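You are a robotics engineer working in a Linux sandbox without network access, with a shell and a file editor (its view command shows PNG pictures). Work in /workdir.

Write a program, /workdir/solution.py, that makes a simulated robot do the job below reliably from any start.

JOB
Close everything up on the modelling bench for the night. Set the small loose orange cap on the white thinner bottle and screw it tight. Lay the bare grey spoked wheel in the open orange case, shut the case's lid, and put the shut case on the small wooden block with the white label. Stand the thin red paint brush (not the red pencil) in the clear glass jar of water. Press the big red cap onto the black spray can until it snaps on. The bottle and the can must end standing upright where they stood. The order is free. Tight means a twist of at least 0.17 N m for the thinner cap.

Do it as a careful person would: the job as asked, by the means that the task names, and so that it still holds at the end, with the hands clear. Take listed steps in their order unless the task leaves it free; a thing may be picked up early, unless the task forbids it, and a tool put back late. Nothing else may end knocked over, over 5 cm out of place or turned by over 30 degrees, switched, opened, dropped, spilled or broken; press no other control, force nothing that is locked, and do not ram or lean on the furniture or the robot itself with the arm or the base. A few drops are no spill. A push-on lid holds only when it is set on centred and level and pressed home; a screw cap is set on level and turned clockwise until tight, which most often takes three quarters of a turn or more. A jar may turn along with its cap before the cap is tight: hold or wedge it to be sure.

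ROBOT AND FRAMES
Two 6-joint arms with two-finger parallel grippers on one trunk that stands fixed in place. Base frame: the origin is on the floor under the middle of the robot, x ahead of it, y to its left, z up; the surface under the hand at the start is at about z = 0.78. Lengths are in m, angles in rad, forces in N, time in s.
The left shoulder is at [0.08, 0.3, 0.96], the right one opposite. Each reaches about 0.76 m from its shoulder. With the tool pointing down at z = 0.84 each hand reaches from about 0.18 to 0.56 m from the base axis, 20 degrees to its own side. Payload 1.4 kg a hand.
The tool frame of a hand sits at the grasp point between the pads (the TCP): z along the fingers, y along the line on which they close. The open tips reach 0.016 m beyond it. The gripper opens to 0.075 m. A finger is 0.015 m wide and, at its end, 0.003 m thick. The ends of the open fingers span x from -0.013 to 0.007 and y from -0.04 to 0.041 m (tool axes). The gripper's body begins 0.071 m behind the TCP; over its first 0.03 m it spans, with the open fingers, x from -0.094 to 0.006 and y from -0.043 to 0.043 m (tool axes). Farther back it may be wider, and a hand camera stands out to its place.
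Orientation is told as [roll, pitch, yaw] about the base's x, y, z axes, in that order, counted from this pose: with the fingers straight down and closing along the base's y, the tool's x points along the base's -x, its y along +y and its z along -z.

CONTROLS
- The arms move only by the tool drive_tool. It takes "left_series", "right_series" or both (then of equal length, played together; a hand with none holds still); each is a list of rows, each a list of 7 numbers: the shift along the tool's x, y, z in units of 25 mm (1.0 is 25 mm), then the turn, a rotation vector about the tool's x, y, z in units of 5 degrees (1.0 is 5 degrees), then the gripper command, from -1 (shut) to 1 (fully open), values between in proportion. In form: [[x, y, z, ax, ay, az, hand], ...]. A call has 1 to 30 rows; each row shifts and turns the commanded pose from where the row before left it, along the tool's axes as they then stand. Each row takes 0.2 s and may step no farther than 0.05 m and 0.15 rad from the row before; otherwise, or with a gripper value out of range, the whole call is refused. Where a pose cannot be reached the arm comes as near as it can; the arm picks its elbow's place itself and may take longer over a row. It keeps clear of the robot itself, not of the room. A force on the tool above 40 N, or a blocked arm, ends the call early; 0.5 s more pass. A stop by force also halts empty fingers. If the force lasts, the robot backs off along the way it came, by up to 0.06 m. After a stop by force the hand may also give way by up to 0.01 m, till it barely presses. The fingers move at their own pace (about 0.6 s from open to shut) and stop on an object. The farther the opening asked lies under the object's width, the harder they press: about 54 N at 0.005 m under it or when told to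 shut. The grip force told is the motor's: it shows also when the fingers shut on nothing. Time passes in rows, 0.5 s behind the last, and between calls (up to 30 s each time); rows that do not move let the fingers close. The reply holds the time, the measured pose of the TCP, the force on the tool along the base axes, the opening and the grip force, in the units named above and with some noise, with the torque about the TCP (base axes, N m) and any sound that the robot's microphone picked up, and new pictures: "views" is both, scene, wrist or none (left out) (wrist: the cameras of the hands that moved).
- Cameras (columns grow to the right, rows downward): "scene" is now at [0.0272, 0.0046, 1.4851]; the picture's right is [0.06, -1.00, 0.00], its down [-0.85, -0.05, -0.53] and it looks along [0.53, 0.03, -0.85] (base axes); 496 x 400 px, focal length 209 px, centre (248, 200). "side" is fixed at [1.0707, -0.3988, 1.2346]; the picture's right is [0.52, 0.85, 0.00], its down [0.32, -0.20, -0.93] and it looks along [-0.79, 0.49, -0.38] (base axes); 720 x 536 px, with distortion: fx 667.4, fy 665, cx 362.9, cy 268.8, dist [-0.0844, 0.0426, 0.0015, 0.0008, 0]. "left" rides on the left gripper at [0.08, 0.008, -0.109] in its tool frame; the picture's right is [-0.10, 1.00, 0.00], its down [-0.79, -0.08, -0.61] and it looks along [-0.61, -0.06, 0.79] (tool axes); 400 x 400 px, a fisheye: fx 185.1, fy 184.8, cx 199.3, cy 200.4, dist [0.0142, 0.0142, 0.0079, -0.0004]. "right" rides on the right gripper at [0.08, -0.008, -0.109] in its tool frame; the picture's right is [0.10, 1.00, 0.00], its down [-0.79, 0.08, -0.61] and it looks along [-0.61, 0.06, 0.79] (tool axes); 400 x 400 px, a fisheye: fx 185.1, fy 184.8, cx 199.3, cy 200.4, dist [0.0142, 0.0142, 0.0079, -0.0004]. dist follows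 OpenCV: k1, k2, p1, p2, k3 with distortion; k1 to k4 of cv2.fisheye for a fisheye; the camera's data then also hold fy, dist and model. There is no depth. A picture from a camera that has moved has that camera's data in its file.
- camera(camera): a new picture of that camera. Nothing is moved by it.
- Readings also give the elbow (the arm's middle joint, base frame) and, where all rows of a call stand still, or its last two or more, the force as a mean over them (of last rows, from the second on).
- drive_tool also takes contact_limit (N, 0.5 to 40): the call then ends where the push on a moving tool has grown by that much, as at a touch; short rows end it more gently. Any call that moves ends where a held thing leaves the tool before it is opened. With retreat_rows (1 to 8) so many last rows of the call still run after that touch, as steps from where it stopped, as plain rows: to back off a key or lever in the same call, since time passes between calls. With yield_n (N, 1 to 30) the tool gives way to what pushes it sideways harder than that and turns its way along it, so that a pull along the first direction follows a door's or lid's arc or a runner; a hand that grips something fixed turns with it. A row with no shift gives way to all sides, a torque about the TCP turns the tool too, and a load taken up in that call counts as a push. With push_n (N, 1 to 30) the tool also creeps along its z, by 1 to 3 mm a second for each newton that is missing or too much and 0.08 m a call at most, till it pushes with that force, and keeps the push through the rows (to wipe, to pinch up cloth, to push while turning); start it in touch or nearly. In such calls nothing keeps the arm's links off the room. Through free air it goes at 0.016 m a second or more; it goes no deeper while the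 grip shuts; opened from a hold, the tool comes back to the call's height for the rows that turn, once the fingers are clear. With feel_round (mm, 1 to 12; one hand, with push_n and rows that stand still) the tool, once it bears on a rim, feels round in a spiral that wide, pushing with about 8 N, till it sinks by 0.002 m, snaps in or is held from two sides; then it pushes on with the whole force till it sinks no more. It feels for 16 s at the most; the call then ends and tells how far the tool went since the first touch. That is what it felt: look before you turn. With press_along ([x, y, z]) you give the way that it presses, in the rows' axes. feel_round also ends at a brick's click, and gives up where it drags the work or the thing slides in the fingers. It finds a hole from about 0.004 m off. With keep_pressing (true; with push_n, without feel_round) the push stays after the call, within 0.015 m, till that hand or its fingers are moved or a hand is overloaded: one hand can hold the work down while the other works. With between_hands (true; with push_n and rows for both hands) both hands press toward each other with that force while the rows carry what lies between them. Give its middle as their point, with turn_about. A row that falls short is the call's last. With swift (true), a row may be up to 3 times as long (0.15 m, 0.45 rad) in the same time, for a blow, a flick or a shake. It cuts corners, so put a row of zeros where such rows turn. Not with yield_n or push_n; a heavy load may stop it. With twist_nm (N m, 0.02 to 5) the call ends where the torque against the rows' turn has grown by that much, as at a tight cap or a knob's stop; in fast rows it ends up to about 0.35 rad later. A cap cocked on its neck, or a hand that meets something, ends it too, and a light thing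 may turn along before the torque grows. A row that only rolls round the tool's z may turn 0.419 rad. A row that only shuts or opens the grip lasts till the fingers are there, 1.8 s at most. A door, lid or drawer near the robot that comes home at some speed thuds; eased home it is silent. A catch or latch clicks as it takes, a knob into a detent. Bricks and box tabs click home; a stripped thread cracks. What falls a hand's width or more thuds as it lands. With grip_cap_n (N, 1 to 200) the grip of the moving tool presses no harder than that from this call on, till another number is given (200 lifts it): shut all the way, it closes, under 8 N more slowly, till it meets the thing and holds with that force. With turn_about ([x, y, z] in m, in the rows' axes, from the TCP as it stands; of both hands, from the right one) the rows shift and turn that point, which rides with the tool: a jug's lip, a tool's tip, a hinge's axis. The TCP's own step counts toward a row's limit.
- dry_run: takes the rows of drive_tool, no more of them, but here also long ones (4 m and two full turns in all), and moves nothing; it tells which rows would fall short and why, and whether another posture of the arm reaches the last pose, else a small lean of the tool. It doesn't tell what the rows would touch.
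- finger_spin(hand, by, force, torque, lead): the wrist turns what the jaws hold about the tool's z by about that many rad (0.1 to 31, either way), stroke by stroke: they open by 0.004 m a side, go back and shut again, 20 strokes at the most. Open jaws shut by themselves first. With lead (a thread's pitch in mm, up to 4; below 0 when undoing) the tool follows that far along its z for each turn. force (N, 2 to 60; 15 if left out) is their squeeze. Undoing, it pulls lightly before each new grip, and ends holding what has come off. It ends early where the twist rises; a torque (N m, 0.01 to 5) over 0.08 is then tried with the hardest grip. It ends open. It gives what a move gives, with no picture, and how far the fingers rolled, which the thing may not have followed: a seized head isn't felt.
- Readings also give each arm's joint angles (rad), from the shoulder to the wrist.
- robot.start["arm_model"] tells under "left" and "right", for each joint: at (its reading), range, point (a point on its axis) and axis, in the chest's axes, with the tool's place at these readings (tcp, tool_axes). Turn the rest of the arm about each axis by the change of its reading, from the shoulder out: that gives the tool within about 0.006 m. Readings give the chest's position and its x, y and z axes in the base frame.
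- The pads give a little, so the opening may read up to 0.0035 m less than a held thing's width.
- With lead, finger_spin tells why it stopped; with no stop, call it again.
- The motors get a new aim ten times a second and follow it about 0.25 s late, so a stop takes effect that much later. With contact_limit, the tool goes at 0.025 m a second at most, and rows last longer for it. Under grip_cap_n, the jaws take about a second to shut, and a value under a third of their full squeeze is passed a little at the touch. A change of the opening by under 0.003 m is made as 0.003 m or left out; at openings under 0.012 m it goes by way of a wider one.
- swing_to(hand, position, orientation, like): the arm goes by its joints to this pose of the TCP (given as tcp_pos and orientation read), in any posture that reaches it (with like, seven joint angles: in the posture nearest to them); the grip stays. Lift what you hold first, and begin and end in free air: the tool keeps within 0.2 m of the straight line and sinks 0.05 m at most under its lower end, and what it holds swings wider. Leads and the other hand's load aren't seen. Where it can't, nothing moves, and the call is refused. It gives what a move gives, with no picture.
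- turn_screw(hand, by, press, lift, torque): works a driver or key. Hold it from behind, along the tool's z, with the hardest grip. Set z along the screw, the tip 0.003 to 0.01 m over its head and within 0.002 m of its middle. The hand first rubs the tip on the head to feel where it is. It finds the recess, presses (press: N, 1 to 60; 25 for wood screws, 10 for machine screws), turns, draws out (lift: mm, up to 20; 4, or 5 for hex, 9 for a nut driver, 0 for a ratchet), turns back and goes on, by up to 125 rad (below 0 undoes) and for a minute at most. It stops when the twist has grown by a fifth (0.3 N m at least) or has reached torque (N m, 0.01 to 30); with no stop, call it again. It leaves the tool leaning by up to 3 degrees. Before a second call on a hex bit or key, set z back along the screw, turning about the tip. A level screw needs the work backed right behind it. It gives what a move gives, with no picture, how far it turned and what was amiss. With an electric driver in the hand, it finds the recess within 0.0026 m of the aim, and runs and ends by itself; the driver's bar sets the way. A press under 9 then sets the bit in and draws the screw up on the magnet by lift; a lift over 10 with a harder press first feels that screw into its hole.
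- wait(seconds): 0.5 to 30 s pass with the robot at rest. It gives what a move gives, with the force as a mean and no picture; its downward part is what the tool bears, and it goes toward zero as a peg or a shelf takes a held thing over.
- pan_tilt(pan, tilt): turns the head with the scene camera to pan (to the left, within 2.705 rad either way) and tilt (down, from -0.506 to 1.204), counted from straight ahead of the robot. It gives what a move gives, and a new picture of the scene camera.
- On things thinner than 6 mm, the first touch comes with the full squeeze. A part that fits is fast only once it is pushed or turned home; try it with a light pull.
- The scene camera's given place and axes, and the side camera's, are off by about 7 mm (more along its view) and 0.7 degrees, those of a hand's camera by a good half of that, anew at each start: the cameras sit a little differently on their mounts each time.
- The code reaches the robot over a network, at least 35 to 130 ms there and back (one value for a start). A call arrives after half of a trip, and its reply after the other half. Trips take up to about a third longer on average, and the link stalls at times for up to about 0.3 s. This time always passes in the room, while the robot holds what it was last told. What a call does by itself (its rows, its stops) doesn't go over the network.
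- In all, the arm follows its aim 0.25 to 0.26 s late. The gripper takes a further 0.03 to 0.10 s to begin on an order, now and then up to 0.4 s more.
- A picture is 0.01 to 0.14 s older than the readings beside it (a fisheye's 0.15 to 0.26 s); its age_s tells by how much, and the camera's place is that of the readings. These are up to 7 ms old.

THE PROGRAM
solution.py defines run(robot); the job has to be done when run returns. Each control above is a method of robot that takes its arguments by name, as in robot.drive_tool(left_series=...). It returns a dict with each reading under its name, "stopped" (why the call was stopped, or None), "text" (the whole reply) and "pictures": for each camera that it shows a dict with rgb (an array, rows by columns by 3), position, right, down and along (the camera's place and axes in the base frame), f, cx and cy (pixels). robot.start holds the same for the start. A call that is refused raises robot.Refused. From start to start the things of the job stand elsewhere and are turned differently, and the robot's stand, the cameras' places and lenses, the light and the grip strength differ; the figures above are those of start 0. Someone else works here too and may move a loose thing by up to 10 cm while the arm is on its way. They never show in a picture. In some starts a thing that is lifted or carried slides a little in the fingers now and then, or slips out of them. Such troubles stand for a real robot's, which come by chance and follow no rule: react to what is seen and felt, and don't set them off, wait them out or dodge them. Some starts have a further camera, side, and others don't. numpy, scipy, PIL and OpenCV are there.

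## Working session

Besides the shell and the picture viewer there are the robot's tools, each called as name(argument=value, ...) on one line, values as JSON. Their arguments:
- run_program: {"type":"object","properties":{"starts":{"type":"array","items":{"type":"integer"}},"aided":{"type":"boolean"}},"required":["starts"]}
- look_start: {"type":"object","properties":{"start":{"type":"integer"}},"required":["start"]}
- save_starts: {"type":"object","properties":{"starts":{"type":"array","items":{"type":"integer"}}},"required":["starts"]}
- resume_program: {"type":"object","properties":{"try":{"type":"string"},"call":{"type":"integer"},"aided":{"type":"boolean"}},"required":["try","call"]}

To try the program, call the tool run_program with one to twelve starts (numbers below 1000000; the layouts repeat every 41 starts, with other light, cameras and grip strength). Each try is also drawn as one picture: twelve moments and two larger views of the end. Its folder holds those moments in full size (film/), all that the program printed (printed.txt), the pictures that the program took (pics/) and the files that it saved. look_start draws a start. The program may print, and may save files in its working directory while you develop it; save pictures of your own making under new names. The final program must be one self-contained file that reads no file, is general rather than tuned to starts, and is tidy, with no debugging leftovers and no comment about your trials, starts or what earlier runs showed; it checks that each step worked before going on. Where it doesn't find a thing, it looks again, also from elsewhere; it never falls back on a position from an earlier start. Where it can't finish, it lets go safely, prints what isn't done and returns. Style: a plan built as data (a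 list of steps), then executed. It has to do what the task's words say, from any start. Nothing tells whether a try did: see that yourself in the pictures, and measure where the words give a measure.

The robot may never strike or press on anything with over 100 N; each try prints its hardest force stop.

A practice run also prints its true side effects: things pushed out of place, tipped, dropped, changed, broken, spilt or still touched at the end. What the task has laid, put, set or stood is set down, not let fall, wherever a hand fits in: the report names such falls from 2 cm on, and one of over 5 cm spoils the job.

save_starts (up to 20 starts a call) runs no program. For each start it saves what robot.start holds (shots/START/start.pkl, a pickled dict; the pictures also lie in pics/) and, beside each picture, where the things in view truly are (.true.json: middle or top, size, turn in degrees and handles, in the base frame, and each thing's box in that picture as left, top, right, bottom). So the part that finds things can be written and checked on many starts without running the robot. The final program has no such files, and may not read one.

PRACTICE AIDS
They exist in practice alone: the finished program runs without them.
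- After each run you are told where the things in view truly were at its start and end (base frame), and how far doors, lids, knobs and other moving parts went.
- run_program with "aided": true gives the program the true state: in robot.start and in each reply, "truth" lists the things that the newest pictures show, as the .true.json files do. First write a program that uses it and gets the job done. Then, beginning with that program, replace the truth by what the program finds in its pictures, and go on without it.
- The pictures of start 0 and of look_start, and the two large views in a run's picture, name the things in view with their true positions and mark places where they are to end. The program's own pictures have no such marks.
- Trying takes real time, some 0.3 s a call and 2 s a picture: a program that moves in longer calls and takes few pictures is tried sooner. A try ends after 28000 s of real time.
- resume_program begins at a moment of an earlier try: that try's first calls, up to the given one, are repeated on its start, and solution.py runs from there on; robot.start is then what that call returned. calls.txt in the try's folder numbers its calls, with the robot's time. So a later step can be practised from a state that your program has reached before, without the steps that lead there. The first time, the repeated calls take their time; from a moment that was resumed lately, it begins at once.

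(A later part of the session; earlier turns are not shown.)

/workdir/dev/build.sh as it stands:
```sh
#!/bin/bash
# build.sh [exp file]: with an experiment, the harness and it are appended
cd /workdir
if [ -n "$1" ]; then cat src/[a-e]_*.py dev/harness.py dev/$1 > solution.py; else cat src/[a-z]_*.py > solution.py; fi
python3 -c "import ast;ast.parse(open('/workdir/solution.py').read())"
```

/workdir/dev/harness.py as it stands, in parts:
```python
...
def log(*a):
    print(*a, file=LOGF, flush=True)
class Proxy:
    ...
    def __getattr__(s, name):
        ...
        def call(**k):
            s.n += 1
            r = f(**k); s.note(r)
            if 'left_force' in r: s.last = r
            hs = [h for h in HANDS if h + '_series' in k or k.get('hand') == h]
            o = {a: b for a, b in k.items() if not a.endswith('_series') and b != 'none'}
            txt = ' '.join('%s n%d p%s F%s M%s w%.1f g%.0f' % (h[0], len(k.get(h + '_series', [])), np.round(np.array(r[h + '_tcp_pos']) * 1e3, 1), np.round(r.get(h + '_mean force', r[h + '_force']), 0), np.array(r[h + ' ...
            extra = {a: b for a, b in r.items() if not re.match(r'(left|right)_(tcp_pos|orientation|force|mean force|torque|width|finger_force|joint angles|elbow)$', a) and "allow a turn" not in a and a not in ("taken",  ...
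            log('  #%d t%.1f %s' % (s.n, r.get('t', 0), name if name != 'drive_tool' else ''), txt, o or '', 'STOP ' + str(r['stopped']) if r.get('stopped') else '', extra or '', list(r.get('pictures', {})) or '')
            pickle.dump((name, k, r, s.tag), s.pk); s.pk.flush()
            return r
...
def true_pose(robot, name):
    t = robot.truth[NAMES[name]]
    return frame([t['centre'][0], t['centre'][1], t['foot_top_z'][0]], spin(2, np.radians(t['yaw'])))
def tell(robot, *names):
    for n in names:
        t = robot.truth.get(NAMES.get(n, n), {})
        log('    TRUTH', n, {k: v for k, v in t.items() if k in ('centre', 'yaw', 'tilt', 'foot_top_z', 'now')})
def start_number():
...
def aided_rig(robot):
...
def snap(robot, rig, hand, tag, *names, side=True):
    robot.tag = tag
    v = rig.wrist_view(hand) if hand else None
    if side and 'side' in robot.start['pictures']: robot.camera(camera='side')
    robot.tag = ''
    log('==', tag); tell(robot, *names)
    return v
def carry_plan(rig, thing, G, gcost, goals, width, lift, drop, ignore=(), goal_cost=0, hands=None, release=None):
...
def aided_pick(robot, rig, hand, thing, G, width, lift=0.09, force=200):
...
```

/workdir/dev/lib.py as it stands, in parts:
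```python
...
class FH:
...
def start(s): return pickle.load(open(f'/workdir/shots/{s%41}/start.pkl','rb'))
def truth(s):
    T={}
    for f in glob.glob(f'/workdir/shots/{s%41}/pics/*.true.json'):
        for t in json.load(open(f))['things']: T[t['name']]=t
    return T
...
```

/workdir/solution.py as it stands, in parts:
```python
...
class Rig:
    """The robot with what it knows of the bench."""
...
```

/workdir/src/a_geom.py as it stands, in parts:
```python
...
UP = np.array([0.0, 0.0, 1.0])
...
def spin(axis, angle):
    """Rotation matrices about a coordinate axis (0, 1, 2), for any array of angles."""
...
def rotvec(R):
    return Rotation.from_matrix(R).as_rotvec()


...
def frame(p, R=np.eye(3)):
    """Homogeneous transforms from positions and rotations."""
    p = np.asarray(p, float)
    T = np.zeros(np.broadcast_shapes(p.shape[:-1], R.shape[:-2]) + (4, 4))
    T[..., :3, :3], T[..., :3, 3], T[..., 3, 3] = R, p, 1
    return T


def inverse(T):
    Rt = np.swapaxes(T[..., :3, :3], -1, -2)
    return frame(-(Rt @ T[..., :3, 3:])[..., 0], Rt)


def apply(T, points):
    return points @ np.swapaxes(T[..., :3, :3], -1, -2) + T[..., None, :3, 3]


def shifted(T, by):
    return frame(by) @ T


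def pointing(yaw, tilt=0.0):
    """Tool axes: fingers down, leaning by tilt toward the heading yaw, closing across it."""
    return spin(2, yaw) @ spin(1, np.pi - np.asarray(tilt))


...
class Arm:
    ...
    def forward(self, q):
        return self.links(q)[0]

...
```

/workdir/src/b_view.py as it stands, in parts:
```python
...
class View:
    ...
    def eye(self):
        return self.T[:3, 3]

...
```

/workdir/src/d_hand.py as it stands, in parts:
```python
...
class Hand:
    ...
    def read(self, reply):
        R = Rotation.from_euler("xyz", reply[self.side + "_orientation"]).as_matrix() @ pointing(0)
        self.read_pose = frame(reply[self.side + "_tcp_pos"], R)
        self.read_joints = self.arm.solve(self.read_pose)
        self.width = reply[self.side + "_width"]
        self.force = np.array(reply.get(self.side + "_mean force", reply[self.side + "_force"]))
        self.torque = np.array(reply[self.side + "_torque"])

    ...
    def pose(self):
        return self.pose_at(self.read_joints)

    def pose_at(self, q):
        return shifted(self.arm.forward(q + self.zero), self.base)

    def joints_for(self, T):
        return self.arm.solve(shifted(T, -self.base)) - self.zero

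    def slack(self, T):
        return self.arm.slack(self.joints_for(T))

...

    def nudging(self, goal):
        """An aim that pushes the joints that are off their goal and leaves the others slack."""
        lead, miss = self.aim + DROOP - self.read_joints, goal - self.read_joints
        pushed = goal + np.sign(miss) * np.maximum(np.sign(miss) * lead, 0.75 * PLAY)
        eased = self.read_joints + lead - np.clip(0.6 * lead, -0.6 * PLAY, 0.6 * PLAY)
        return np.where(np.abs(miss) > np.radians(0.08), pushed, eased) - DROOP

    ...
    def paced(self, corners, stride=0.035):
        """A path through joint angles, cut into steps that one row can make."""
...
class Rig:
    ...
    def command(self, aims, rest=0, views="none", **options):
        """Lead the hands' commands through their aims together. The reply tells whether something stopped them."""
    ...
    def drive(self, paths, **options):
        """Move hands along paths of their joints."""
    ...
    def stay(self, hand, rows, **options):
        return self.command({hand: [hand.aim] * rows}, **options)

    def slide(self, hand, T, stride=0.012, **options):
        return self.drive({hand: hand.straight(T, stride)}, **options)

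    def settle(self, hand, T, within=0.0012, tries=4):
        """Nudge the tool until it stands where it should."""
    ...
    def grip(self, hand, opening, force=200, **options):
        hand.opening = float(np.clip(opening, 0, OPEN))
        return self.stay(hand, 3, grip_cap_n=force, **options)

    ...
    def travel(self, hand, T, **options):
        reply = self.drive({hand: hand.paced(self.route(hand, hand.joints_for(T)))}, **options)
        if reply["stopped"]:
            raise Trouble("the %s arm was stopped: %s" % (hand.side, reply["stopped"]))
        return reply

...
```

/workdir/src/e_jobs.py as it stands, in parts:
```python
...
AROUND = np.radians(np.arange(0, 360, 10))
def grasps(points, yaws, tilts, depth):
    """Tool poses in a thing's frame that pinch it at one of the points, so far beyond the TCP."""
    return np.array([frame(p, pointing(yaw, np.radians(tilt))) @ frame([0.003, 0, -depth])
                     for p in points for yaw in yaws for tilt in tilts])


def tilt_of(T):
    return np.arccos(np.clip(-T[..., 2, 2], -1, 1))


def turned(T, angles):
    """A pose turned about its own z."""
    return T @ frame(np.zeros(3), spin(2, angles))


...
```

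```bash
cd /workdir && cat > dev/exp6.py <<'EOF'
def run(robot):
    robot = Proxy(robot); rig = Rig(robot); h = rig.hands[1]; D = []
    h.opening = 0
    for yaw, tilt in ((0, 0), (0, .5), (-1.7, 0), (1.2, 0.4)):
        T = frame([.36, -.40, .80], pointing(yaw, tilt))
        rig.drive({h: h.paced([h.joints_for(shifted(T, UP * .06))])}); rig.slide(h, T)
        A = h.pose_at(h.aim)
        for k in list(range(1, 14)):
            r = rig.command({h: [h.joints_for(shifted(A, -UP * .004 * k))]}, rest=3)
            if r['stopped']: break
            D.append((h.aim.copy(), h.read_joints.copy(), h.force, h.torque))
            if h.force[2] > 30: break
        for j in range(k - 2, -2, -2):
            r = rig.command({h: [h.joints_for(shifted(A, -UP * .004 * j))]}, rest=3)
            D.append((h.aim.copy(), h.read_joints.copy(), h.force, h.torque))
        rig.slide(h, shifted(T, UP * .06))
    pickle.dump(D, open('D.pkl', 'wb'))
EOF
dev/build.sh exp6.py
```

```text
(no output)
```

run_program(starts=[0], aided=true)

```text
start 0: the program ran to its end; ended at 117 s after 78 calls; force stops 0; side effects: none; picture: runs/009_start0/film.png
truly, at the start (base frame, m): thinner bottle middle [0.43, -0.235, 0.838], turned -108.0 degrees; grey spoked wheel middle [0.316, -0.145, 0.787], turned 50.0 degrees; parts case top [0.351, -0.018, 0.782], turned 118.0 degrees; parts case lid middle [0.314, -0.037, 0.839], turned to 100.0 degrees (shut 0.0, open 115.0); orange parts case middle [0.351, -0.018, 0.792], turned 118.0 degrees; wooden display base middle [0.512, -0.01, 0.789], turned 168.0 degrees; red paint brush middle [0.327, 0.291, 0.783], turned 131.0 degrees; rinsing jar middle [0.679, 0.144, 0.822], turned -11.0 degrees; spray can middle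 [0.538, 0.139, 0.869], turned 18.0 degrees; thinner cap middle [0.51, -0.22, 0.787], turned -90.0 degrees; lid middle [0.55, 0.26, 0.806], turned -90.0 degrees; timer dial middle [0.625, -0.335, 0.828], turned to 0.0 degrees (shut 0.0, open 355.0); kitchen timer middle [0.625, -0.335, 0.797], turned -90.0 degrees; steel parts dish middle [0.645, -0.455, 0.801], turned -90.0 degrees; black computer mouse middle [0.68, -0.219, 0.801], turned -87.0 degrees; left mouse button middle [0.703, -0.2, 0.81], turned to -0.0 degrees (shut 0.0, open 2.0)
truly, at the end (base frame, m): thinner bottle middle [0.43, -0.235, 0.838], turned -108.0 degrees; grey spoked wheel middle [0.316, -0.145, 0.787], turned 50.0 degrees; parts case top [0.351, -0.018, 0.782], turned 118.0 degrees; parts case lid middle [0.314, -0.037, 0.839], turned to 100.0 degrees (shut 0.0, open 115.0); orange parts case middle [0.351, -0.018, 0.792], turned 118.0 degrees; wooden display base middle [0.512, -0.01, 0.789], turned 168.0 degrees; red paint brush middle [0.327, 0.291, 0.783], turned 131.0 degrees; rinsing jar middle [0.679, 0.144, 0.822], turned -11.0 degrees; spray can middle [0.538, 0.139, 0.869], turned 18.0 degrees; lid middle [0.55, 0.26, 0.806], turned -90.0 degrees; instruction sheet middle [0.41, -0.62, 0.78], its own corners [[0.317, -0.775, 0.78], [0.524, -0.76, 0.78], [0.503, -0.465, 0.78], [0.296, -0.48, 0.781]], 100% lying open; thinner cap middle [0.51, -0.22, 0.787], turned -90.0 degrees; timer dial middle [0.625, -0.335, 0.828], turned to 0.0 degrees (shut 0.0, open 355.0); kitchen timer middle [0.625, -0.335, 0.797], turned -90.0 degrees; steel parts dish middle [0.645, -0.455, 0.801], turned -90.0 degrees; pencil middle [0.65, -0.575, 0.784], turned -2.0 degrees
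truly, parts that move: parts case lid turns from 0 (shut) to 115 (open) degrees: 100 at the start, 100 to 100 on the way, 100 at the end; timer dial turns from 0 (shut) to 355 (open) degrees: 0 at the start, 0 to 0 on the way, 0 at the end; left mouse button turns from 0 (shut) to 2 (open) degrees: -0 at the start, -0 to -0 on the way, -0 at the end
```

```bash
cd /workdir/dev && cat > t9.py <<'EOF'
from lib import *
D=pickle.load(open(sorted(glob.glob('/workdir/runs/*/D.pkl'))[-1],'rb'))
h=FH(start(0),'right')
def jac(q):
    T=h.arm.forward(q); M=h.arm.forward(q+1e-6*np.eye(6))
    return np.c_[M[:,:3,3]-T[:3,3],rotvec(M[:,:3,:3]@T[:3,:3].T)].T/1e-6
X=np.array([q-a for a,q,F,M in D]);Y=np.array([jac(q).T@np.r_[F,M] for a,q,F,M in D])
for (a,q,F,M),x,y in zip(D,X,Y): print(np.round((h.arm.forward(q)-h.arm.forward(a))[:3,3]*1e3,1),F.round(),M,'lag',np.degrees(x),'tau',y)
for j in range(6):
    p=np.polyfit(X[:,j],Y[:,j],1);r=Y[:,j]-np.polyval(p,X[:,j]);print(j,p,'res',r.std(),'sd',Y[:,j].std(), 'inv',1/np.polyfit(Y[:,j],X[:,j],1)[0])
EOF
python3 t9.py
```

```text
[ 2.8 -1.7  3.9] [-0. -1.  2.] [ 0.02  0.   -0.01] lag [-0.11 -0.69 -0.15 -0.06  0.1   0.13] tau [-0.27 -0.63 -0.34  0.1   0.14 -0.02]
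[ 2.6 -1.5  7.3] [-2. -0.  4.] [ 0.07 -0.06 -0.03] lag [-0.09 -1.19 -0.28  0.58  0.11  0.15] tau [-0.22 -1.09 -0.12  0.54  0.06  0.03]
[ 2.7 -1.6 11.1] [-2. -0.  6.] [ 0.01 -0.07  0.01] lag [-0.09 -1.69 -0.53  1.32  0.1   0.09] tau [-0.21 -1.64 -0.31  0.69  0.15 -0.01]
[ 2.6 -1.9 14.9] [-3.  1. 10.] [ 0.06 -0.02 -0.06] lag [-0.09 -2.24 -0.69  2.01  0.21  0.09] tau [-0.16 -2.28 -0.21  1.21  0.09  0.09]
[ 2.6 -1.7 18.6] [-4.  1. 12.] [ 0.03 -0.05 -0.03] lag [-0.03 -2.59 -1.12  3.    0.28  0.15] tau [-0.21 -2.9  -0.35  1.44  0.17  0.06]
[ 2.6 -1.7 22.5] [-4.  1. 14.] [ 0.03 -0.02 -0.01] lag [-0.04 -3.09 -1.38  3.84  0.24  0.03] tau [-0.12 -3.51 -0.6   1.62  0.17  0.06]
[ 2.6 -1.8 26.3] [-4.  1. 16.] [-0.03 -0.08 -0.04] lag [-0.05 -3.64 -1.55  4.56  0.24  0.01] tau [-0.11 -4.17 -0.9   1.7   0.22  0.1 ]
[ 2.5 -2.  30.2] [-3.  1. 19.] [ 0.04 -0.05 -0.04] lag [-0.04 -4.15 -1.79  5.39  0.38  0.15] tau [-0.09 -5.   -1.68  1.57  0.19  0.08]
[ 2.8 -2.2 33.9] [-4.  1. 21.] [-0.03 -0.09 -0.01] lag [-0.05 -4.46 -2.3   6.44  0.39  0.13] tau [-0.01 -5.54 -1.8   1.76  0.24  0.07]
[ 2.7 -2.4 37.7] [-4.  2. 23.] [ 0.02 -0.05 -0.02] lag [-0.03 -5.07 -2.37  7.08  0.5   0.15] tau [ 0.13 -6.14 -1.87  2.1   0.16  0.1 ]
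[ 2.8 -2.5 41.6] [-4.  2. 26.] [ 0.04 -0.01 -0.01] lag [-0.07 -5.49 -2.75  8.08  0.44  0.06] tau [ 0.1  -6.9  -2.43  2.12  0.2   0.08]
[ 2.8 -2.6 45.4] [-4.  2. 28.] [ 0.04 -0.05 -0.02] lag [-0.07 -5.99 -2.98  8.93  0.47  0.11] tau [ 0.14 -7.75 -2.93  2.18  0.21  0.1 ]
[ 1.9 -1.9 48.3] [-4.  1. 30.] [ 0.   -0.09  0.01] lag [ 0.07 -6.45 -2.99  9.65  0.61  0.14] tau [-0.   -8.31 -3.29  2.17  0.36  0.04]
[ 2.7 -2.7 41.4] [-1.  1. 26.] [ 0.03  0.01 -0.02] lag [ 0.01 -5.27 -2.99  8.34  0.69  0.19] tau [ 0.01 -7.43 -3.55  1.48  0.3   0.04]
[ 2.8 -2.5 33.8] [-1.  1. 21.] [ 0.05  0.   -0.04] lag [ 0.04 -4.1  -2.77  6.94  0.69  0.22] tau [-0.01 -5.98 -2.76  1.27  0.21  0.06]
[ 2.8 -2.3 26.2] [ 1. -0. 17.] [ 0.04  0.08 -0.01] lag [ 0.07 -2.97 -2.47  5.52  0.69  0.25] tau [ 0.1  -5.07 -3.1   0.48  0.16 -0.  ]
[ 2.9 -2.1 18.6] [ 3. -1. 12.] [ 0.02  0.06 -0.03] lag [ 0.11 -1.86 -2.15  4.08  0.68  0.29] tau [ 0.01 -3.82 -2.81 -0.06  0.15 -0.  ]
[ 2.8 -2.5 10.8] [ 4. -1.  7.] [ 0.01  0.13 -0.06] lag [ 0.03 -0.81 -1.68  2.51  0.67  0.22] tau [ 0.07 -2.48 -2.45 -0.52  0.07  0.02]
[ 2.9 -2.2  3.1] [ 3. -1.  2.] [-0.07  0.09 -0.03] lag [ 0.1   0.22 -1.22  1.01  0.67  0.17] tau [ 0.04 -0.99 -1.58 -0.72  0.1  -0.01]
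[ 1.3 -1.6 -3.2] [ 4. -1. -2.] [-0.08  0.01 -0.01] lag [ 0.1   1.11 -0.81  0.15  0.62  0.17] tau [ 0.06 -0.02 -1.24 -1.09  0.04 -0.04]
[ 1.5 -1.1  3.4] [0. 1. 4.] [-0.04  0.13 -0.03] lag [-0.1  -0.58 -0.24  0.42 -0.11 -0.37] tau [ 0.28 -0.92 -0.63 -0.08 -0.13  0.05]
[ 1.6 -0.9  7.1] [-3.  1.  8.] [-0.05  0.11 -0.02] lag [-0.07 -1.33 -0.5   1.46 -0.15 -0.44] tau [ 0.03 -1.78 -0.59  0.19 -0.04  0.04]
[ 1.6 -1.1 10.9] [-4.  2. 14.] [ 0.    0.13 -0.02] lag [-0.11 -2.18 -0.64  2.32 -0.16 -0.36] tau [ 0.03 -3.17 -1.28  0.15 -0.16  0.09]
[ 1.9 -0.8 14.4] [-7.  2. 19.] [-0.02  0.14  0.01] lag [-0.05 -2.9  -0.89  3.3  -0.18 -0.41] tau [-0.08 -4.16 -1.19  0.5  -0.14  0.08]
[ 1.9 -0.7 18.2] [-9.  3. 24.] [-0.11  0.12  0.08] lag [-0.12 -3.74 -1.09  4.32 -0.34 -0.37] tau [-0.1  -5.41 -1.54  0.59 -0.14 -0.  ]
[ 1.9 -0.8 22. ] [-11.   3.  28.] [-0.07  0.17  0.05] lag [-0.14 -4.58 -1.29  5.37 -0.35 -0.39] tau [-0.16 -6.25 -1.66  0.8  -0.18  0.06]
[ 0.4 -0.3 23.2] [-12.   3.  31.] [-0.11  0.09  0.07] lag [-0.16 -4.96 -1.43  6.38 -0.35 -0.34] tau [-0.21 -7.06 -2.1   0.68 -0.19  0.03]
[ 1.9 -0.5 18.3] [-9.  2. 23.] [-0.1   0.08  0.05] lag [-0.23 -3.79 -0.98  4.19 -0.61 -0.35] tau [-0.28 -5.09 -1.37  0.59 -0.07  0.01]
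[ 1.8 -0.9 10.7] [-6.  2. 14.] [-0.08 -0.06  0.05] lag [-0.3  -2.14 -0.55  2.09 -0.59 -0.31] tau [-0.02 -3.   -0.56  0.45 -0.13  0.  ]
[ 1.9 -0.2  3.2] [-2.  0.  3.] [-0.07 -0.06  0.01] lag [-0.18 -0.59 -0.02  0.01 -0.59 -0.3 ] tau [-0.09 -0.62  0.    0.13  0.05 -0.03]
[-1.9  1.2 -4.1] [ 1. -1. -3.] [ 0.07 -0.09  0.01] lag [-0.16  0.61  0.46 -0.71 -0.53 -0.31] tau [-0.09  0.8   0.43 -0.    0.01 -0.  ]
[ 2.8 -1.1  3.4] [0. 0. 2.] [0.04 0.01 0.01] lag [ 0.02 -0.24 -0.65  0.48 -0.05 -0.23] tau [ 0.07 -0.61 -0.39  0.03 -0.15 -0.  ]
[ 2.9 -1.2  6.2] [ 1. -1.  5.] [-0.02  0.06  0.02] lag [ 0.01 -0.63 -0.86  1.09 -0.05 -0.24] tau [-0.16 -1.58 -1.26 -0.14 -0.09  0.02]
[ 2.9 -1.4 10. ] [ 0. -0.  7.] [-0.06  0.06  0.02] lag [-0.02 -1.2  -1.08  1.88 -0.05 -0.16] tau [-0.05 -2.14 -1.32  0.1  -0.19 -0.02]
[ 2.9 -1.3 13.8] [-0. -0. 11.] [-0.06  0.05 -0.03] lag [-0.02 -1.83 -1.22  2.59 -0.07 -0.15] tau [-0.18 -3.09 -1.85  0.19 -0.28  0.02]
[ 2.8 -1.5 17.7] [-2.  0. 13.] [-0.09  0.1  -0.05] lag [-0.11 -2.4  -1.46  3.43 -0.18 -0.25] tau [-0.14 -3.53 -1.69  0.59 -0.34 -0.02]
[ 3.  -1.5 21.6] [-2.  0. 16.] [-0.16  0.13 -0.06] lag [-0.09 -2.98 -1.7   4.26 -0.18 -0.23] tau [-0.17 -4.27 -1.93  0.78 -0.36 -0.04]
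[ 3.1 -1.3 25.4] [-3.  0. 18.] [-0.13  0.11 -0.08] lag [-0.08 -3.57 -1.89  5.05 -0.24 -0.22] tau [-0.36 -4.85 -2.07  0.99 -0.39 -0.06]
[ 3.1 -1.2 29.3] [-3. -0. 21.] [-0.2   0.18 -0.05] lag [-0.25 -4.16 -2.05  5.8  -0.6  -0.5 ] tau [-0.42 -5.58 -2.62  0.95 -0.37 -0.07]
[ 2.7 -1.  32.8] [-6.  0. 23.] [-0.28  0.03 -0.09] lag [-0.27 -4.8  -2.07  6.48 -0.65 -0.53] tau [-0.64 -6.1  -2.2   1.46 -0.33 -0.15]
[ 2.7 -1.1 36.7] [-6.  1. 26.] [-0.33  0.04 -0.11] lag [-0.35 -5.41 -2.24  7.3  -0.76 -0.54] tau [-0.52 -6.75 -2.41  1.62 -0.46 -0.15]
[ 2.6 -1.  39.8] [-7. -0. 29.] [-0.31  0.01 -0.09] lag [-0.5  -5.87 -2.37  8.   -1.08 -0.64] tau [-0.8  -7.64 -2.81  1.76 -0.49 -0.21]
[ 1.4 -0.9 41.9] [-7. -0. 30.] [-0.33  0.   -0.1 ] lag [-0.69 -6.14 -2.49  8.78 -1.31 -0.9 ] tau [-0.8  -8.05 -3.02  1.8  -0.56 -0.2 ]
[ 2.8 -1.2 36.9] [-6. -1. 26.] [-0.29  0.08 -0.03] lag [-0.68 -5.32 -2.29  7.31 -1.41 -0.82] tau [-0.96 -6.96 -2.74  1.5  -0.29 -0.22]
[ 2.8 -1.2 29.3] [-3. -2. 20.] [-0.19  0.08 -0.06] lag [-0.68 -4.05 -2.02  5.78 -1.41 -0.82] tau [-0.94 -5.65 -2.91  0.69 -0.2  -0.05]
[ 2.8 -1.2 21.7] [-2. -3. 15.] [-0.08  0.06  0.03] lag [-0.68 -2.82 -1.7   4.22 -1.41 -0.82] tau [-0.93 -4.44 -2.58  0.33 -0.08 -0.09]
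[ 2.9 -1.1 14. ] [ 0. -3. 10.] [0.   0.06 0.09] lag [-0.66 -1.61 -1.32  2.63 -1.41 -0.8 ] tau [-0.69 -3.14 -2.31 -0.14 -0.05 -0.06]
[ 2.9 -0.9  6.3] [ 1. -3.  5.] [-0.01 -0.04  0.04] lag [-0.52 -0.55 -0.76  0.94 -1.19 -0.6 ] tau [-0.66 -1.9  -1.89 -0.54  0.08  0.03]
[ 2.6 -0.6 -1.3] [ 3. -2. -1.] [ 0.05 -0.04  0.04] lag [-0.34  0.49 -0.23 -0.57 -0.87 -0.31] tau [-0.31 -0.12 -1.05 -0.81  0.11  0.08]
[ 1.8 -2.2  3.5] [-1.  1.  2.] [-0.06  0.04  0.02] lag [-0.04 -0.52 -0.29  0.29  0.36 -0.2 ] tau [ 0.22 -0.49 -0.05  0.23 -0.08  0.02]
[ 2.  -2.3  6.6] [0. 0. 5.] [-0.07  0.08 -0.01] lag [-0.04 -0.93 -0.59  1.05  0.37 -0.33] tau [ 0.03 -1.38 -0.86  0.07 -0.04  0.03]
[ 2.1 -2.  10.4] [-2.  1.  8.] [-0.1   0.05  0.06] lag [ 0.02 -1.52 -0.82  1.84  0.37 -0.27] tau [ 0.04 -2.12 -0.72  0.55 -0.05  0.04]
[ 2.1 -2.  14.2] [-3.  1. 11.] [-0.09  0.01  0.02] lag [ 0.02 -2.11 -1.05  2.66  0.37 -0.27] tau [-0.05 -2.86 -0.91  0.76 -0.11  0.11]
[ 2.2 -1.9 18.1] [-4.  0. 14.] [-0.1   0.02  0.1 ] lag [ 0.04 -2.72 -1.29  3.5   0.36 -0.24] tau [-0.13 -3.61 -1.33  0.83 -0.06  0.05]
[ 2.  -1.6 22. ] [-4.  1. 17.] [-0.11  0.01  0.06] lag [ 0.08 -3.48 -1.3   4.12  0.36  0.01] tau [-0.23 -4.49 -1.64  1.03 -0.1   0.12]
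[ 1.9 -1.9 25.8] [-4.  1. 20.] [-0.1   0.01  0.14] lag [-0.1  -4.03 -1.56  5.03  0.13 -0.09] tau [-0.14 -5.35 -2.19  1.04 -0.19  0.05]
[ 2.  -1.8 29.6] [-5.  1. 24.] [-0.1   0.    0.11] lag [-0.08 -4.58 -1.87  6.    0.14 -0.11] tau [-0.25 -6.25 -2.52  1.24 -0.23  0.11]
[ 2.  -1.8 33.5] [-6.  1. 26.] [-0.09  0.05  0.13] lag [-0.11 -5.29 -1.95  6.7   0.08 -0.  ] tau [-0.21 -6.63 -2.49  1.5  -0.27  0.15]
[ 1.3 -1.4 35.8] [-7.  0. 28.] [-0.13 -0.02  0.13] lag [-0.09 -5.63 -2.13  7.47  0.08  0.29] tau [-0.4  -7.32 -2.81  1.54 -0.21  0.14]
[ 0.7 -1.1 38.3] [-8.  1. 31.] [-0.14 -0.12  0.17] lag [-0.29 -5.99 -2.28  8.24 -0.31  0.47] tau [-0.33 -8.06 -2.86  1.83 -0.34  0.13]
[ 2.2 -1.8 33.4] [-7.  1. 26.] [-0.1  -0.04  0.11] lag [-0.31 -5.03 -2.27  6.95 -0.32  0.48] tau [-0.38 -6.75 -2.28  1.69 -0.24  0.18]
[ 2.3 -1.7 25.8] [-5.  0. 21.] [-0.13 -0.03  0.05] lag [-0.28 -3.74 -1.95  5.33 -0.32  0.51] tau [-0.36 -5.42 -2.13  1.1  -0.14  0.13]
[ 2.3 -1.6 18. ] [-4.  1. 15.] [-0.09 -0.03 -0.01] lag [-0.27 -2.49 -1.53  3.65 -0.32  0.52] tau [-0.18 -3.81 -1.37  0.87 -0.16  0.15]
[ 2.3 -1.5 10.4] [-0. -2.  9.] [-0.01  0.04 -0.04] lag [-0.25 -1.3  -1.07  1.99 -0.32  0.54] tau [-0.55 -2.7  -1.82 -0.01  0.06  0.04]
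[ 2.1 -1.7  2.7] [-0. -1.  3.] [ 0.03 -0.07 -0.04] lag [-0.3  -0.14 -0.55  0.4  -0.32  0.2 ] tau [-0.34 -0.85 -0.59 -0.07  0.04  0.01]
[-2.   0.2 -4.3] [ 1. -1. -3.] [ 0.02 -0.03 -0.05] lag [-0.32  0.92 -0.06  0.03 -0.39 -0.23] tau [-0.28  0.55 -0.2  -0.48  0.14 -0.04]
0 [68.12 -0.02] res 0.14234096440039523 sd 0.2802838536954703 inv 91.8009078092029
1 [68.92 -0.54] res 0.4768948007919856 sd 2.453288495325862 inv 71.62360698854438
2 [60.21 -0.16] res 0.42167658401270847 sd 0.9635599687066945 inv 74.46854917596765
3 [14.01 -0.22] res 0.419490811861986 sd 0.7972184681124485 inv 19.369598838417406
4 [11.44 -0.04] res 0.17109702393644663 sd 0.20600747300716402 inv 36.89114128585097
5 [8.86 0.04] res 0.06329204665965649 sd 0.0834610038913443 inv 20.854596165669474
```

```bash
cd /workdir && python3 - <<'EOF'
s=open('src/d_hand.py').read()
s=s.replace('''DROOP =''','''STIFFNESS = np.array([80, 80, 80, 10, 10, 10])     # of the joints, in N m per rad
DROOP =''')
s=s.replace('''    def nudging(self''','''    def give(self, q, force, point):
        """By how much the aim must lie beyond a posture for a point of the tool to exert a force."""
        places = apply(self.arm.forward(np.vstack([q, q + 1e-5 * np.eye(6)])), point[None])[:, 0]
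        return (places[1:] - places[0]) @ force / 1e-5 / STIFFNESS

    def nudging(self''')
open('src/d_hand.py','w').write(s)
s=open('dev/harness.py').read()
s=s.replace("'STOP ' + str(r['stopped'])","'STOP ' + re.sub(r'stopped in | hand|the commanded pose is now the measured one', '', str(r['stopped']))")
s=s.replace("if not a.endswith('_series') and b != 'none'","if not a.endswith('_series') and b != 'none' and a not in ('press_along', 'views')")
s=s.replace('''        log('    TRUTH', n, {k: v for k, v in t.items() if k in ('centre', 'yaw', 'tilt', 'foot_top_z', 'now')})''','''        out.append('%s %s y%s t%s %s' % (n, np.round(np.array(t.get('centre', [0])) * 1e3).astype(int), t.get('yaw'), t.get('tilt'), t.get('now', '')))
    log('    TRUTH', ' | '.join(out))''').replace("def tell(robot, *names):\n","def tell(robot, *names):\n    out = []\n")
s=s.replace("            log('  #%d t","            if name != 'camera': log('  #%d t")
open('dev/harness.py','w').write(s)
EOF
cat > dev/exp3.py <<'EOF'
def run(robot):
    robot, rig = aided_rig(robot); th = rig.things
    cap, bottle = th['orange cap'], th['bottle']
    G = grasps([(0, 0, 0.009)], AROUND, [0, 10, 20, 30], 0.010)
    goals = turned(shifted(bottle.T, UP * 0.116), AROUND)
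    hand = rig.hands[1]
    for tilt in (0, 10, 20, 30):
        k = np.isclose(np.degrees(tilt_of(G)), tilt, atol=1); g0 = G[k][0]
        ok = np.minimum(hand.slack(turned(goals[:, None], np.radians([0, -30, -60, -90])) @ g0).min(1), hand.slack(shifted(goals @ g0, UP * 0.03)))
        if ok.max() > 0.2: break
    hand, G, _ = carry_plan(rig, cap, G[k], 0, goals, 0.05, 0.09, 0.03, (bottle,), hands=[hand])
    aided_pick(robot, rig, hand, cap, G, 0.05)
    hand.hold = inverse(g0)
    goal = goals[np.argmax(ok)]
    P = goal @ g0
    rig.travel(hand, shifted(P, UP * 0.025)); rig.settle(hand, shifted(P, UP * 0.025), 0.002)
    rig.slide(hand, shifted(P, UP * 0.007), 0.005)
    for k in range(4):
        snap(robot, rig, hand, 'near bottle', 'orange cap', 'bottle')
        d = (true_pose(robot, 'bottle')[:3, 3] - true_pose(robot, 'orange cap')[:3, 3]) * [1, 1, 0]
        P = shifted(P, d + (hand.pose[:3, 3] - P[:3, 3]) * [1, 1, 0])
        if np.linalg.norm(d) < 0.0011: break
        rig.settle(hand, shifted(P, UP * 0.006), 0.0008)
    down = (hand.pose[:3, :3].T @ -UP).tolist()
    r = rig.stay(hand, 10, push_n=6, feel_round=3, press_along=down)
    snap(robot, rig, hand, 'on bottle', 'orange cap', 'bottle')
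    if not r['stopped']: return
    point = hand.hold[:3, 3]
    P[:3, 3] = hand.pose[:3, 3]
    A = frame((P @ hand.hold)[:3, 3])
    def at(angles): return hand.joints_for(A @ frame(np.zeros(3), spin(2, -np.radians(angles))) @ inverse(A) @ P)
    def aims(angles, forces): return [q + hand.give(q, -UP * f, point) for q, f in zip(at(angles), forces)]
    for stroke, force in enumerate([8, 28, 15, 15, 28, 28, 28]):
        rig.command({hand: aims(np.zeros(4), np.linspace(0, force, 5)[1:])}, rest=2)
        snap(robot, rig, None, 'pressed %d' % force, 'orange cap', 'bottle')
        for part in range(4):
            r = rig.command({hand: aims(part * 20 + np.arange(1, 6) * 4, [force] * 5)}, twist_nm=0.3)
            snap(robot, rig, None, 'turned', 'orange cap', 'bottle')
            if r['stopped']: break
        if r['stopped']: break
        rig.command({hand: aims(np.full(4, 80), np.linspace(force, 0, 5)[1:])}, rest=1)
        hand.load = None
        rig.grip(hand, 0.045)
        rig.drive({hand: at(np.linspace(80, 0, 14)[1:])}); rig.settle(hand, P)
        rig.grip(hand, 0)
        snap(robot, rig, hand, 'regripped', 'orange cap', 'bottle')
    hand.load = None
    rig.stay(hand, 2)
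    rig.grip(hand, 0.045); rig.slide(hand, shifted(hand.pose, UP * 0.03))
    snap(robot, rig, hand, 'end', 'orange cap', 'bottle')
EOF
dev/build.sh exp3.py
```

```text
(no output)
```

run_program(starts=[0,36], aided=true)

```text
start 0: the program ran to its end; ended at 96 s after 42 calls; force stops 0; side effects: thinner/cap is still touched; picture: runs/010_start0/film.png
truly, at the start (base frame, m): thinner bottle middle [0.43, -0.235, 0.838], turned -108.0 degrees; grey spoked wheel middle [0.316, -0.145, 0.787], turned 50.0 degrees; parts case top [0.351, -0.018, 0.782], turned 118.0 degrees; parts case lid middle [0.314, -0.037, 0.839], turned to 100.0 degrees (shut 0.0, open 115.0); orange parts case middle [0.351, -0.018, 0.792], turned 118.0 degrees; wooden display base middle [0.512, -0.01, 0.789], turned 168.0 degrees; red paint brush middle [0.327, 0.291, 0.783], turned 131.0 degrees; rinsing jar middle [0.679, 0.144, 0.822], turned -11.0 degrees; spray can middle [0.538, 0.139, 0.869], turned 18.0 degrees; thinner cap middle [0.51, -0.22, 0.787], turned -90.0 degrees; lid middle [0.55, 0.26, 0.806], turned -90.0 degrees; timer dial middle [0.625, -0.335, 0.828], turned to 0.0 degrees (shut 0.0, open 355.0); kitchen timer middle [0.625, -0.335, 0.797], turned -90.0 degrees; steel parts dish middle [0.645, -0.455, 0.801], turned -90.0 degrees; black computer mouse middle [0.68, -0.219, 0.801], turned -87.0 degrees; left mouse button middle [0.703, -0.2, 0.81], turned to -0.0 degrees (shut 0.0, open 2.0)
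truly, at the end (base frame, m): thinner bottle middle [0.431, -0.235, 0.838], turned -107.0 degrees; grey spoked wheel middle [0.316, -0.145, 0.787], turned 50.0 degrees; parts case top [0.351, -0.018, 0.782], turned 118.0 degrees; parts case lid middle [0.314, -0.037, 0.839], turned to 100.0 degrees (shut 0.0, open 115.0); orange parts case middle [0.351, -0.018, 0.792], turned 118.0 degrees; wooden display base middle [0.512, -0.01, 0.789], turned 168.0 degrees; red paint brush middle [0.327, 0.291, 0.783], turned 131.0 degrees; rinsing jar middle [0.679, 0.144, 0.822], turned -11.0 degrees; spray can middle [0.538, 0.139, 0.869], turned 18.0 degrees; thinner cap middle [0.431, -0.236, 0.903], turned -39.0 degrees; timer dial middle [0.625, -0.335, 0.828], turned to 0.0 degrees (shut 0.0, open 355.0); kitchen timer middle [0.625, -0.335, 0.797], turned -90.0 degrees; black computer mouse middle [0.68, -0.219, 0.801], turned -87.0 degrees; left mouse button middle [0.703, -0.2, 0.81], turned to -0.0 degrees (shut 0.0, open 2.0); right mouse button middle [0.706, -0.235, 0.81], turned to -0.0 degrees (shut 0.0, open 2.0); scroll wheel middle [0.712, -0.217, 0.802], turned to 0.0 degrees (shut 0.0, open 360.0)
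truly, parts that move: parts case lid turns from 0 (shut) to 115 (open) degrees: 100 at the start, 100 to 100 on the way, 100 at the end; timer dial turns from 0 (shut) to 355 (open) degrees: 0 at the start, 0 to 0 on the way, 0 at the end; left mouse button turns from 0 (shut) to 2 (open) degrees: -0 at the start, -0 to -0 on the way, -0 at the end; right mouse button turns from 0 (shut) to 2 (open) degrees: -0 at the start, -0 to -0 on the way, -0 at the end; tweezer leg turns from 0 (shut) to 6 (open) degrees: -0 at the start, -0 to -0 on the way, -0 at the end; scroll wheel turns from 0 (shut) to 360 (open) degrees: 0 at the start, 0 to 0 on the way, 0 at the end

start 36: the program ran to its end; ended at 102 s after 47 calls; force stops 0; side effects: thinner/cap is still touched; picture: runs/010_start36/film.png
truly, at the start (base frame, m): thinner bottle middle [0.539, -0.21, 0.838], turned -143.0 degrees; grey spoked wheel middle [0.429, -0.3, 0.787], turned 134.0 degrees; parts case top [0.323, -0.072, 0.782], turned 27.0 degrees; parts case lid middle [0.304, -0.035, 0.839], turned to 100.0 degrees (shut 0.0, open 115.0); orange parts case middle [0.323, -0.072, 0.792], turned 27.0 degrees; wooden display base middle [0.556, -0.088, 0.789], turned -95.0 degrees; red paint brush middle [0.317, 0.123, 0.783], turned -119.0 degrees; rinsing jar middle [0.66, 0.15, 0.822], turned -90.0 degrees; spray can middle [0.46, 0.23, 0.869], turned -178.0 degrees; thinner cap middle [0.51, -0.27, 0.787], turned -90.0 degrees; timer dial middle [0.625, -0.385, 0.828], turned to 0.0 degrees (shut 0.0, open 355.0); kitchen timer middle [0.625, -0.385, 0.797], turned -90.0 degrees; lid middle [0.55, 0.21, 0.806], turned -90.0 degrees; black computer mouse middle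 [0.68, -0.269, 0.801], turned -87.0 degrees; right mouse button middle [0.706, -0.285, 0.81], turned to -0.0 degrees (shut 0.0, open 2.0); left mouse button middle [0.703, -0.25, 0.81], turned to -0.0 degrees (shut 0.0, open 2.0)
truly, at the end (base frame, m): thinner bottle middle [0.54, -0.21, 0.838], turned -143.0 degrees; grey spoked wheel middle [0.429, -0.3, 0.787], turned 134.0 degrees; parts case top [0.323, -0.072, 0.782], turned 27.0 degrees; parts case lid middle [0.304, -0.035, 0.839], turned to 100.0 degrees (shut 0.0, open 115.0); orange parts case middle [0.323, -0.072, 0.792], turned 27.0 degrees; wooden display base middle [0.556, -0.088, 0.789], turned -95.0 degrees; red paint brush middle [0.317, 0.123, 0.783], turned -119.0 degrees; rinsing jar middle [0.66, 0.15, 0.822], turned -90.0 degrees; spray can middle [0.46, 0.23, 0.869], turned -178.0 degrees; thinner cap middle [0.543, -0.21, 0.904], turned 49.0 degrees; black computer mouse middle [0.68, -0.269, 0.801], turned -87.0 degrees; left mouse button middle [0.703, -0.25, 0.81], turned to -0.0 degrees (shut 0.0, open 2.0); right mouse button middle [0.706, -0.285, 0.81], turned to -0.0 degrees (shut 0.0, open 2.0); timer dial middle [0.625, -0.385, 0.828], turned to 0.0 degrees (shut 0.0, open 355.0); scroll wheel middle [0.712, -0.267, 0.802], turned to 0.0 degrees (shut 0.0, open 360.0); kitchen timer middle [0.625, -0.385, 0.797], turned -90.0 degrees
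truly, parts that move: parts case lid turns from 0 (shut) to 115 (open) degrees: 100 at the start, 100 to 100 on the way, 100 at the end; timer dial turns from 0 (shut) to 355 (open) degrees: 0 at the start, 0 to 0 on the way, 0 at the end; right mouse button turns from 0 (shut) to 2 (open) degrees: -0 at the start, -0 to -0 on the way, -0 at the end; left mouse button turns from 0 (shut) to 2 (open) degrees: -0 at the start, -0 to -0 on the way, -0 at the end; tweezer leg turns from 0 (shut) to 6 (open) degrees: -0 at the start, -0 to -0 on the way, -0 at the end; scroll wheel turns from 0 (shut) to 360 (open) degrees: 0 at the start, 0 to 0 on the way, 0 at the end
```

```bash
cd /workdir && cat > dev/show.sh <<'EOF'
#!/bin/bash
# show.sh run-dir pattern : compact log from the first match on
grep -A2000 -m1 "$2" /workdir/runs/$1/log.txt | sed -E "s/\{'(twist_nm|grip_cap_n|contact_limit)': [0-9.]+\}//; s/\['(left|right)'\]//; s/orange //; s/ +/ /g" | tr '\n' '\r' | sed -E 's/\r== turned\r TRUTH/ =>/g; s/\r TRUTH/ =>/g' | tr '\r' '\n' | cut -c1-${4:-230} | head -${3:-80}
EOF
chmod +x dev/show.sh; dev/show.sh 010_start0 'near bottle' 90
```

```text
== near bottle => cap [ 430 -237 911] y-39.0 t1 | bottle [ 430 -235 838] y-108.0 t0 
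 #34 t72.8 r n2 p[ 429.9 -241.4 918.3] F[-4. -2. -0.] M[-0.01 -0.02 -0.02] w24.8 g54 
 #35 t73.8 r n2 p[ 430.6 -239.2 919.8] F[ 1. 0. -2.] M[ 0.02 -0.01 0.05] w24.8 g54 
 #36 t74.7 r n2 p[ 430.5 -241.5 922.8] F[ 1. -0. -2.] M[ 0.02 -0.01 0.01] w24.8 g54 
 #37 t75.7 r n2 p[ 431.4 -240.2 922.8] F[1. 0. 2.] M[ 0.03 0.02 -0.04] w24.8 g54 
 #38 t76.6 r n2 p[ 431.4 -240.2 922.8] F[ 1. -0. 1.] M[ 0.01 0.02 -0.02] w24.8 g54 
== near bottle => cap [ 431 -235 909] y-39.0 t1 | bottle [ 430 -235 838] y-108.0 t0 
 #40 t94.5 r n10 p[ 430.2 -240.8 915.4] F[-0. 0. 8.] M[0.07 0.08 0.03] w24.8 g54 {'push_n': 6, 'feel_round': 3} {'the right tool went since the first touch': [-0.0004, -0.0004, 0.0004]} 
 #41 t95.5 r n2 p[ 430.2 -240.8 915.4] F[1. 0. 9.] M[0.09 0.11 0.07] w24.8 g54 
== on bottle => cap [ 431 -236 903] y-39.0 t4 | bottle [ 431 -235 838] y-107.0 t0 
```

```bash
cd /workdir && cat > dev/exp7.py <<'EOF'
def run(robot):
    robot, rig = aided_rig(robot); th = rig.things
    cap, bottle = th['orange cap'], th['bottle']
    G = grasps([(0, 0, 0.009)], AROUND, [0, 10, 20, 30], 0.010)
    goals = turned(shifted(bottle.T, UP * 0.116), AROUND)
    hand = rig.hands[1]
    for tilt in (0, 10, 20, 30):
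        k = np.isclose(np.degrees(tilt_of(G)), tilt, atol=1); g0 = G[k][0]
        ok = np.minimum(hand.slack(turned(goals[:, None], np.radians([0, -30, -60, -90])) @ g0).min(1), hand.slack(shifted(goals @ g0, UP * 0.03)))
        if ok.max() > 0.2: break
    hand, G, _ = carry_plan(rig, cap, G[k], 0, goals, 0.05, 0.09, 0.03, (bottle,), hands=[hand])
    aided_pick(robot, rig, hand, cap, G, 0.05)
    hand.hold = inverse(g0)
    goal = goals[np.argmax(ok)]     # cap frame level, foot on the rim; the tool's heading is +x of it
    rig.travel(hand, shifted(goal @ g0, UP * 0.02))
    rng = np.random.default_rng(5)
    for trial in range(14):
        rig.settle(hand, shifted(goal @ g0, UP * 0.012), 0.002)
        snap(robot, rig, hand, 'near bottle', 'orange cap', 'bottle', side=False)
        c = np.array(robot.truth['thinner cap']['centre']) - UP * 0.007
        hand.hold[:3, 3] = apply(inverse(hand.pose), c[None])[0]; g = inverse(hand.hold)
        goal[:3, 3] = true_pose(robot, 'bottle')[:3, 3] + UP * 0.116
        err = rng.uniform(-1, 1, 3) * [0.002, 0.002, 0.0012]; lean = np.radians([25, 18][trial % 2])
        def at(x, z, a): return goal @ frame(err + [x - 0.011, 0, z], spin(1, -a)) @ frame([0.011, 0, 0]) @ g
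        rig.slide(hand, at(-0.005, 0.006, lean), 0.01); rig.settle(hand, at(-0.005, 0.006, lean), 0.002)
        rig.slide(hand, at(-0.005, -0.002, lean), 0.004); rig.settle(hand, at(-0.005, -0.002, lean), 0.0012, 2)
        snap(robot, rig, hand, 'beside', 'orange cap', 'bottle')
        way = [at(x, -0.0025, lean) for x in np.linspace(-0.005, 0.004, 5)[1:]] + [at(0.004, -0.003, a) for a in np.linspace(lean, 0, 11)[1:]]
        rig.drive({hand: hand.joints_for(np.array(way))})
        snap(robot, rig, hand, 'level', 'orange cap', 'bottle')
        way = [at(x, z, 0) for x, z in ((0.003, -0.005), (0.002, -0.007), (0, -0.009), (0, -0.011))]
        rig.drive({hand: hand.joints_for(np.array(way))}, rest=2)
        snap(robot, rig, hand, 'RESULT err %s lean %.0f read z %.1f F %s' % (err * 1e3, np.degrees(lean), 1e3 * ((hand.pose @ hand.hold)[2, 3] - goal[2, 3]), hand.force.round()), 'orange cap', 'bottle')
        T = hand.pose
        rig.slide(hand, shifted(T, UP * 0.02), 0.004)
EOF
dev/build.sh exp7.py
```

```text
(no output)
```

run_program(starts=[0], aided=true)

```text
start 0: the program crashed; ended at 105 s after 60 calls; force stops 0; side effects: thinner was pushed out of place; thinner/cap is still touched; picture: runs/011_start0/film.png
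truly, at the start (base frame, m): thinner bottle middle [0.43, -0.235, 0.838], turned -108.0 degrees; grey spoked wheel middle [0.316, -0.145, 0.787], turned 50.0 degrees; parts case top [0.351, -0.018, 0.782], turned 118.0 degrees; parts case lid middle [0.314, -0.037, 0.839], turned to 100.0 degrees (shut 0.0, open 115.0); orange parts case middle [0.351, -0.018, 0.792], turned 118.0 degrees; wooden display base middle [0.512, -0.01, 0.789], turned 168.0 degrees; red paint brush middle [0.327, 0.291, 0.783], turned 131.0 degrees; rinsing jar middle [0.679, 0.144, 0.822], turned -11.0 degrees; spray can middle [0.538, 0.139, 0.869], turned 18.0 degrees; thinner cap middle [0.51, -0.22, 0.787], turned -90.0 degrees; lid middle [0.55, 0.26, 0.806], turned -90.0 degrees; timer dial middle [0.625, -0.335, 0.828], turned to 0.0 degrees (shut 0.0, open 355.0); kitchen timer middle [0.625, -0.335, 0.797], turned -90.0 degrees; steel parts dish middle [0.645, -0.455, 0.801], turned -90.0 degrees; black computer mouse middle [0.68, -0.219, 0.801], turned -87.0 degrees; left mouse button middle [0.703, -0.2, 0.81], turned to -0.0 degrees (shut 0.0, open 2.0)
truly, at the end (base frame, m): thinner bottle middle [0.429, -0.237, 0.877], turned -108.0 degrees; grey spoked wheel middle [0.316, -0.145, 0.787], turned 50.0 degrees; parts case top [0.351, -0.018, 0.782], turned 118.0 degrees; parts case lid middle [0.314, -0.037, 0.839], turned to 100.0 degrees (shut 0.0, open 115.0); orange parts case middle [0.351, -0.018, 0.792], turned 118.0 degrees; wooden display base middle [0.512, -0.01, 0.789], turned 168.0 degrees; red paint brush middle [0.327, 0.291, 0.783], turned 131.0 degrees; rinsing jar middle [0.679, 0.144, 0.822], turned -11.0 degrees; spray can middle [0.538, 0.139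, 0.869], turned 18.0 degrees; thinner cap middle [0.429, -0.237, 0.934], turned -39.0 degrees; timer dial middle [0.625, -0.335, 0.828], turned to 0.0 degrees (shut 0.0, open 355.0); kitchen timer middle [0.625, -0.335, 0.797], turned -90.0 degrees; black computer mouse middle [0.68, -0.219, 0.801], turned -87.0 degrees; left mouse button middle [0.703, -0.2, 0.81], turned to -0.0 degrees (shut 0.0, open 2.0); right mouse button middle [0.706, -0.235, 0.81], turned to -0.0 degrees (shut 0.0, open 2.0); scroll wheel middle [0.712, -0.217, 0.802], turned to 0.0 degrees (shut 0.0, open 360.0)
truly, parts that move: parts case lid turns from 0 (shut) to 115 (open) degrees: 100 at the start, 100 to 100 on the way, 100 at the end; timer dial turns from 0 (shut) to 355 (open) degrees: 0 at the start, 0 to 0 on the way, 0 at the end; left mouse button turns from 0 (shut) to 2 (open) degrees: -0 at the start, -0 to -0 on the way, -0 at the end; right mouse button turns from 0 (shut) to 2 (open) degrees: -0 at the start, -0 to -0 on the way, -0 at the end; tweezer leg turns from 0 (shut) to 6 (open) degrees: -0 at the start, -0 to -0 on the way, -0 at the end; scroll wheel turns from 0 (shut) to 360 (open) degrees: 0 at the start, 0 to 0 on the way, 0 at the end
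Traceback (most recent call last):
  File "solution.py", line 888, in run
    rig.slide(hand, at(-0.005, 0.006, lean), 0.01); rig.settle(hand, at(-0.005, 0.006, lean), 0.002)
    ~~~~~~~~~^^^^^^^^^^^^^^^^^^^^^^^^^^^^^^^^^^^^^
  File "solution.py", line 615, in slide
    return self.drive({hand: hand.straight(T, stride)}, **options)
                             ~~~~~~~~~~~~~^^^^^^^^^^^
  File "solution.py", line 566, in straight
    raise Trouble("the %s arm does not reach there" % self.side)
<run_path>.Trouble: the right arm does not reach there
```

```bash
cd /workdir && dev/show.sh 011_start0 'near bottle' 900 | grep -E '^==|STOP' | head -60
```

```text
== near bottle => cap [ 430 -236 917] y-39.0 t1 | bottle [ 430 -235 838] y-108.0 t0 
== beside => cap [ 434 -244 906] y-36.0 t25 | bottle [ 430 -235 838] y-108.0 t0 
== level => cap [ 429 -233 902] y-39.0 t0 | bottle [ 430 -234 838] y-108.0 t1 
== RESULT err [1.22 1.23 0.04] lean 25 read z -7.7 F [3. 3. 5.] => cap [ 428 -233 895] y-39.0 t1 | bottle [ 428 -233 838] y-108.0 t0 
== near bottle => cap [ 430 -235 914] y-39.0 t1 | bottle [ 430 -235 857] y-108.0 t1 
== beside => cap [ 436 -244 924] y-37.0 t18 | bottle [ 430 -227 869] y-109.0 t18 
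== level => cap [ 431 -233 917] y-39.0 t1 | bottle [ 431 -232 860] y-108.0 t1 
== RESULT err [-0.86 -1.78 -0.28] lean 18 read z -9.2 F [2. 1. 1.] => cap [ 432 -234 913] y-39.0 t1 | bottle [ 432 -234 856] y-108.0 t1 
== near bottle => cap [ 429 -237 934] y-39.0 t0 | bottle [ 429 -237 877] y-108.0 t0 
```

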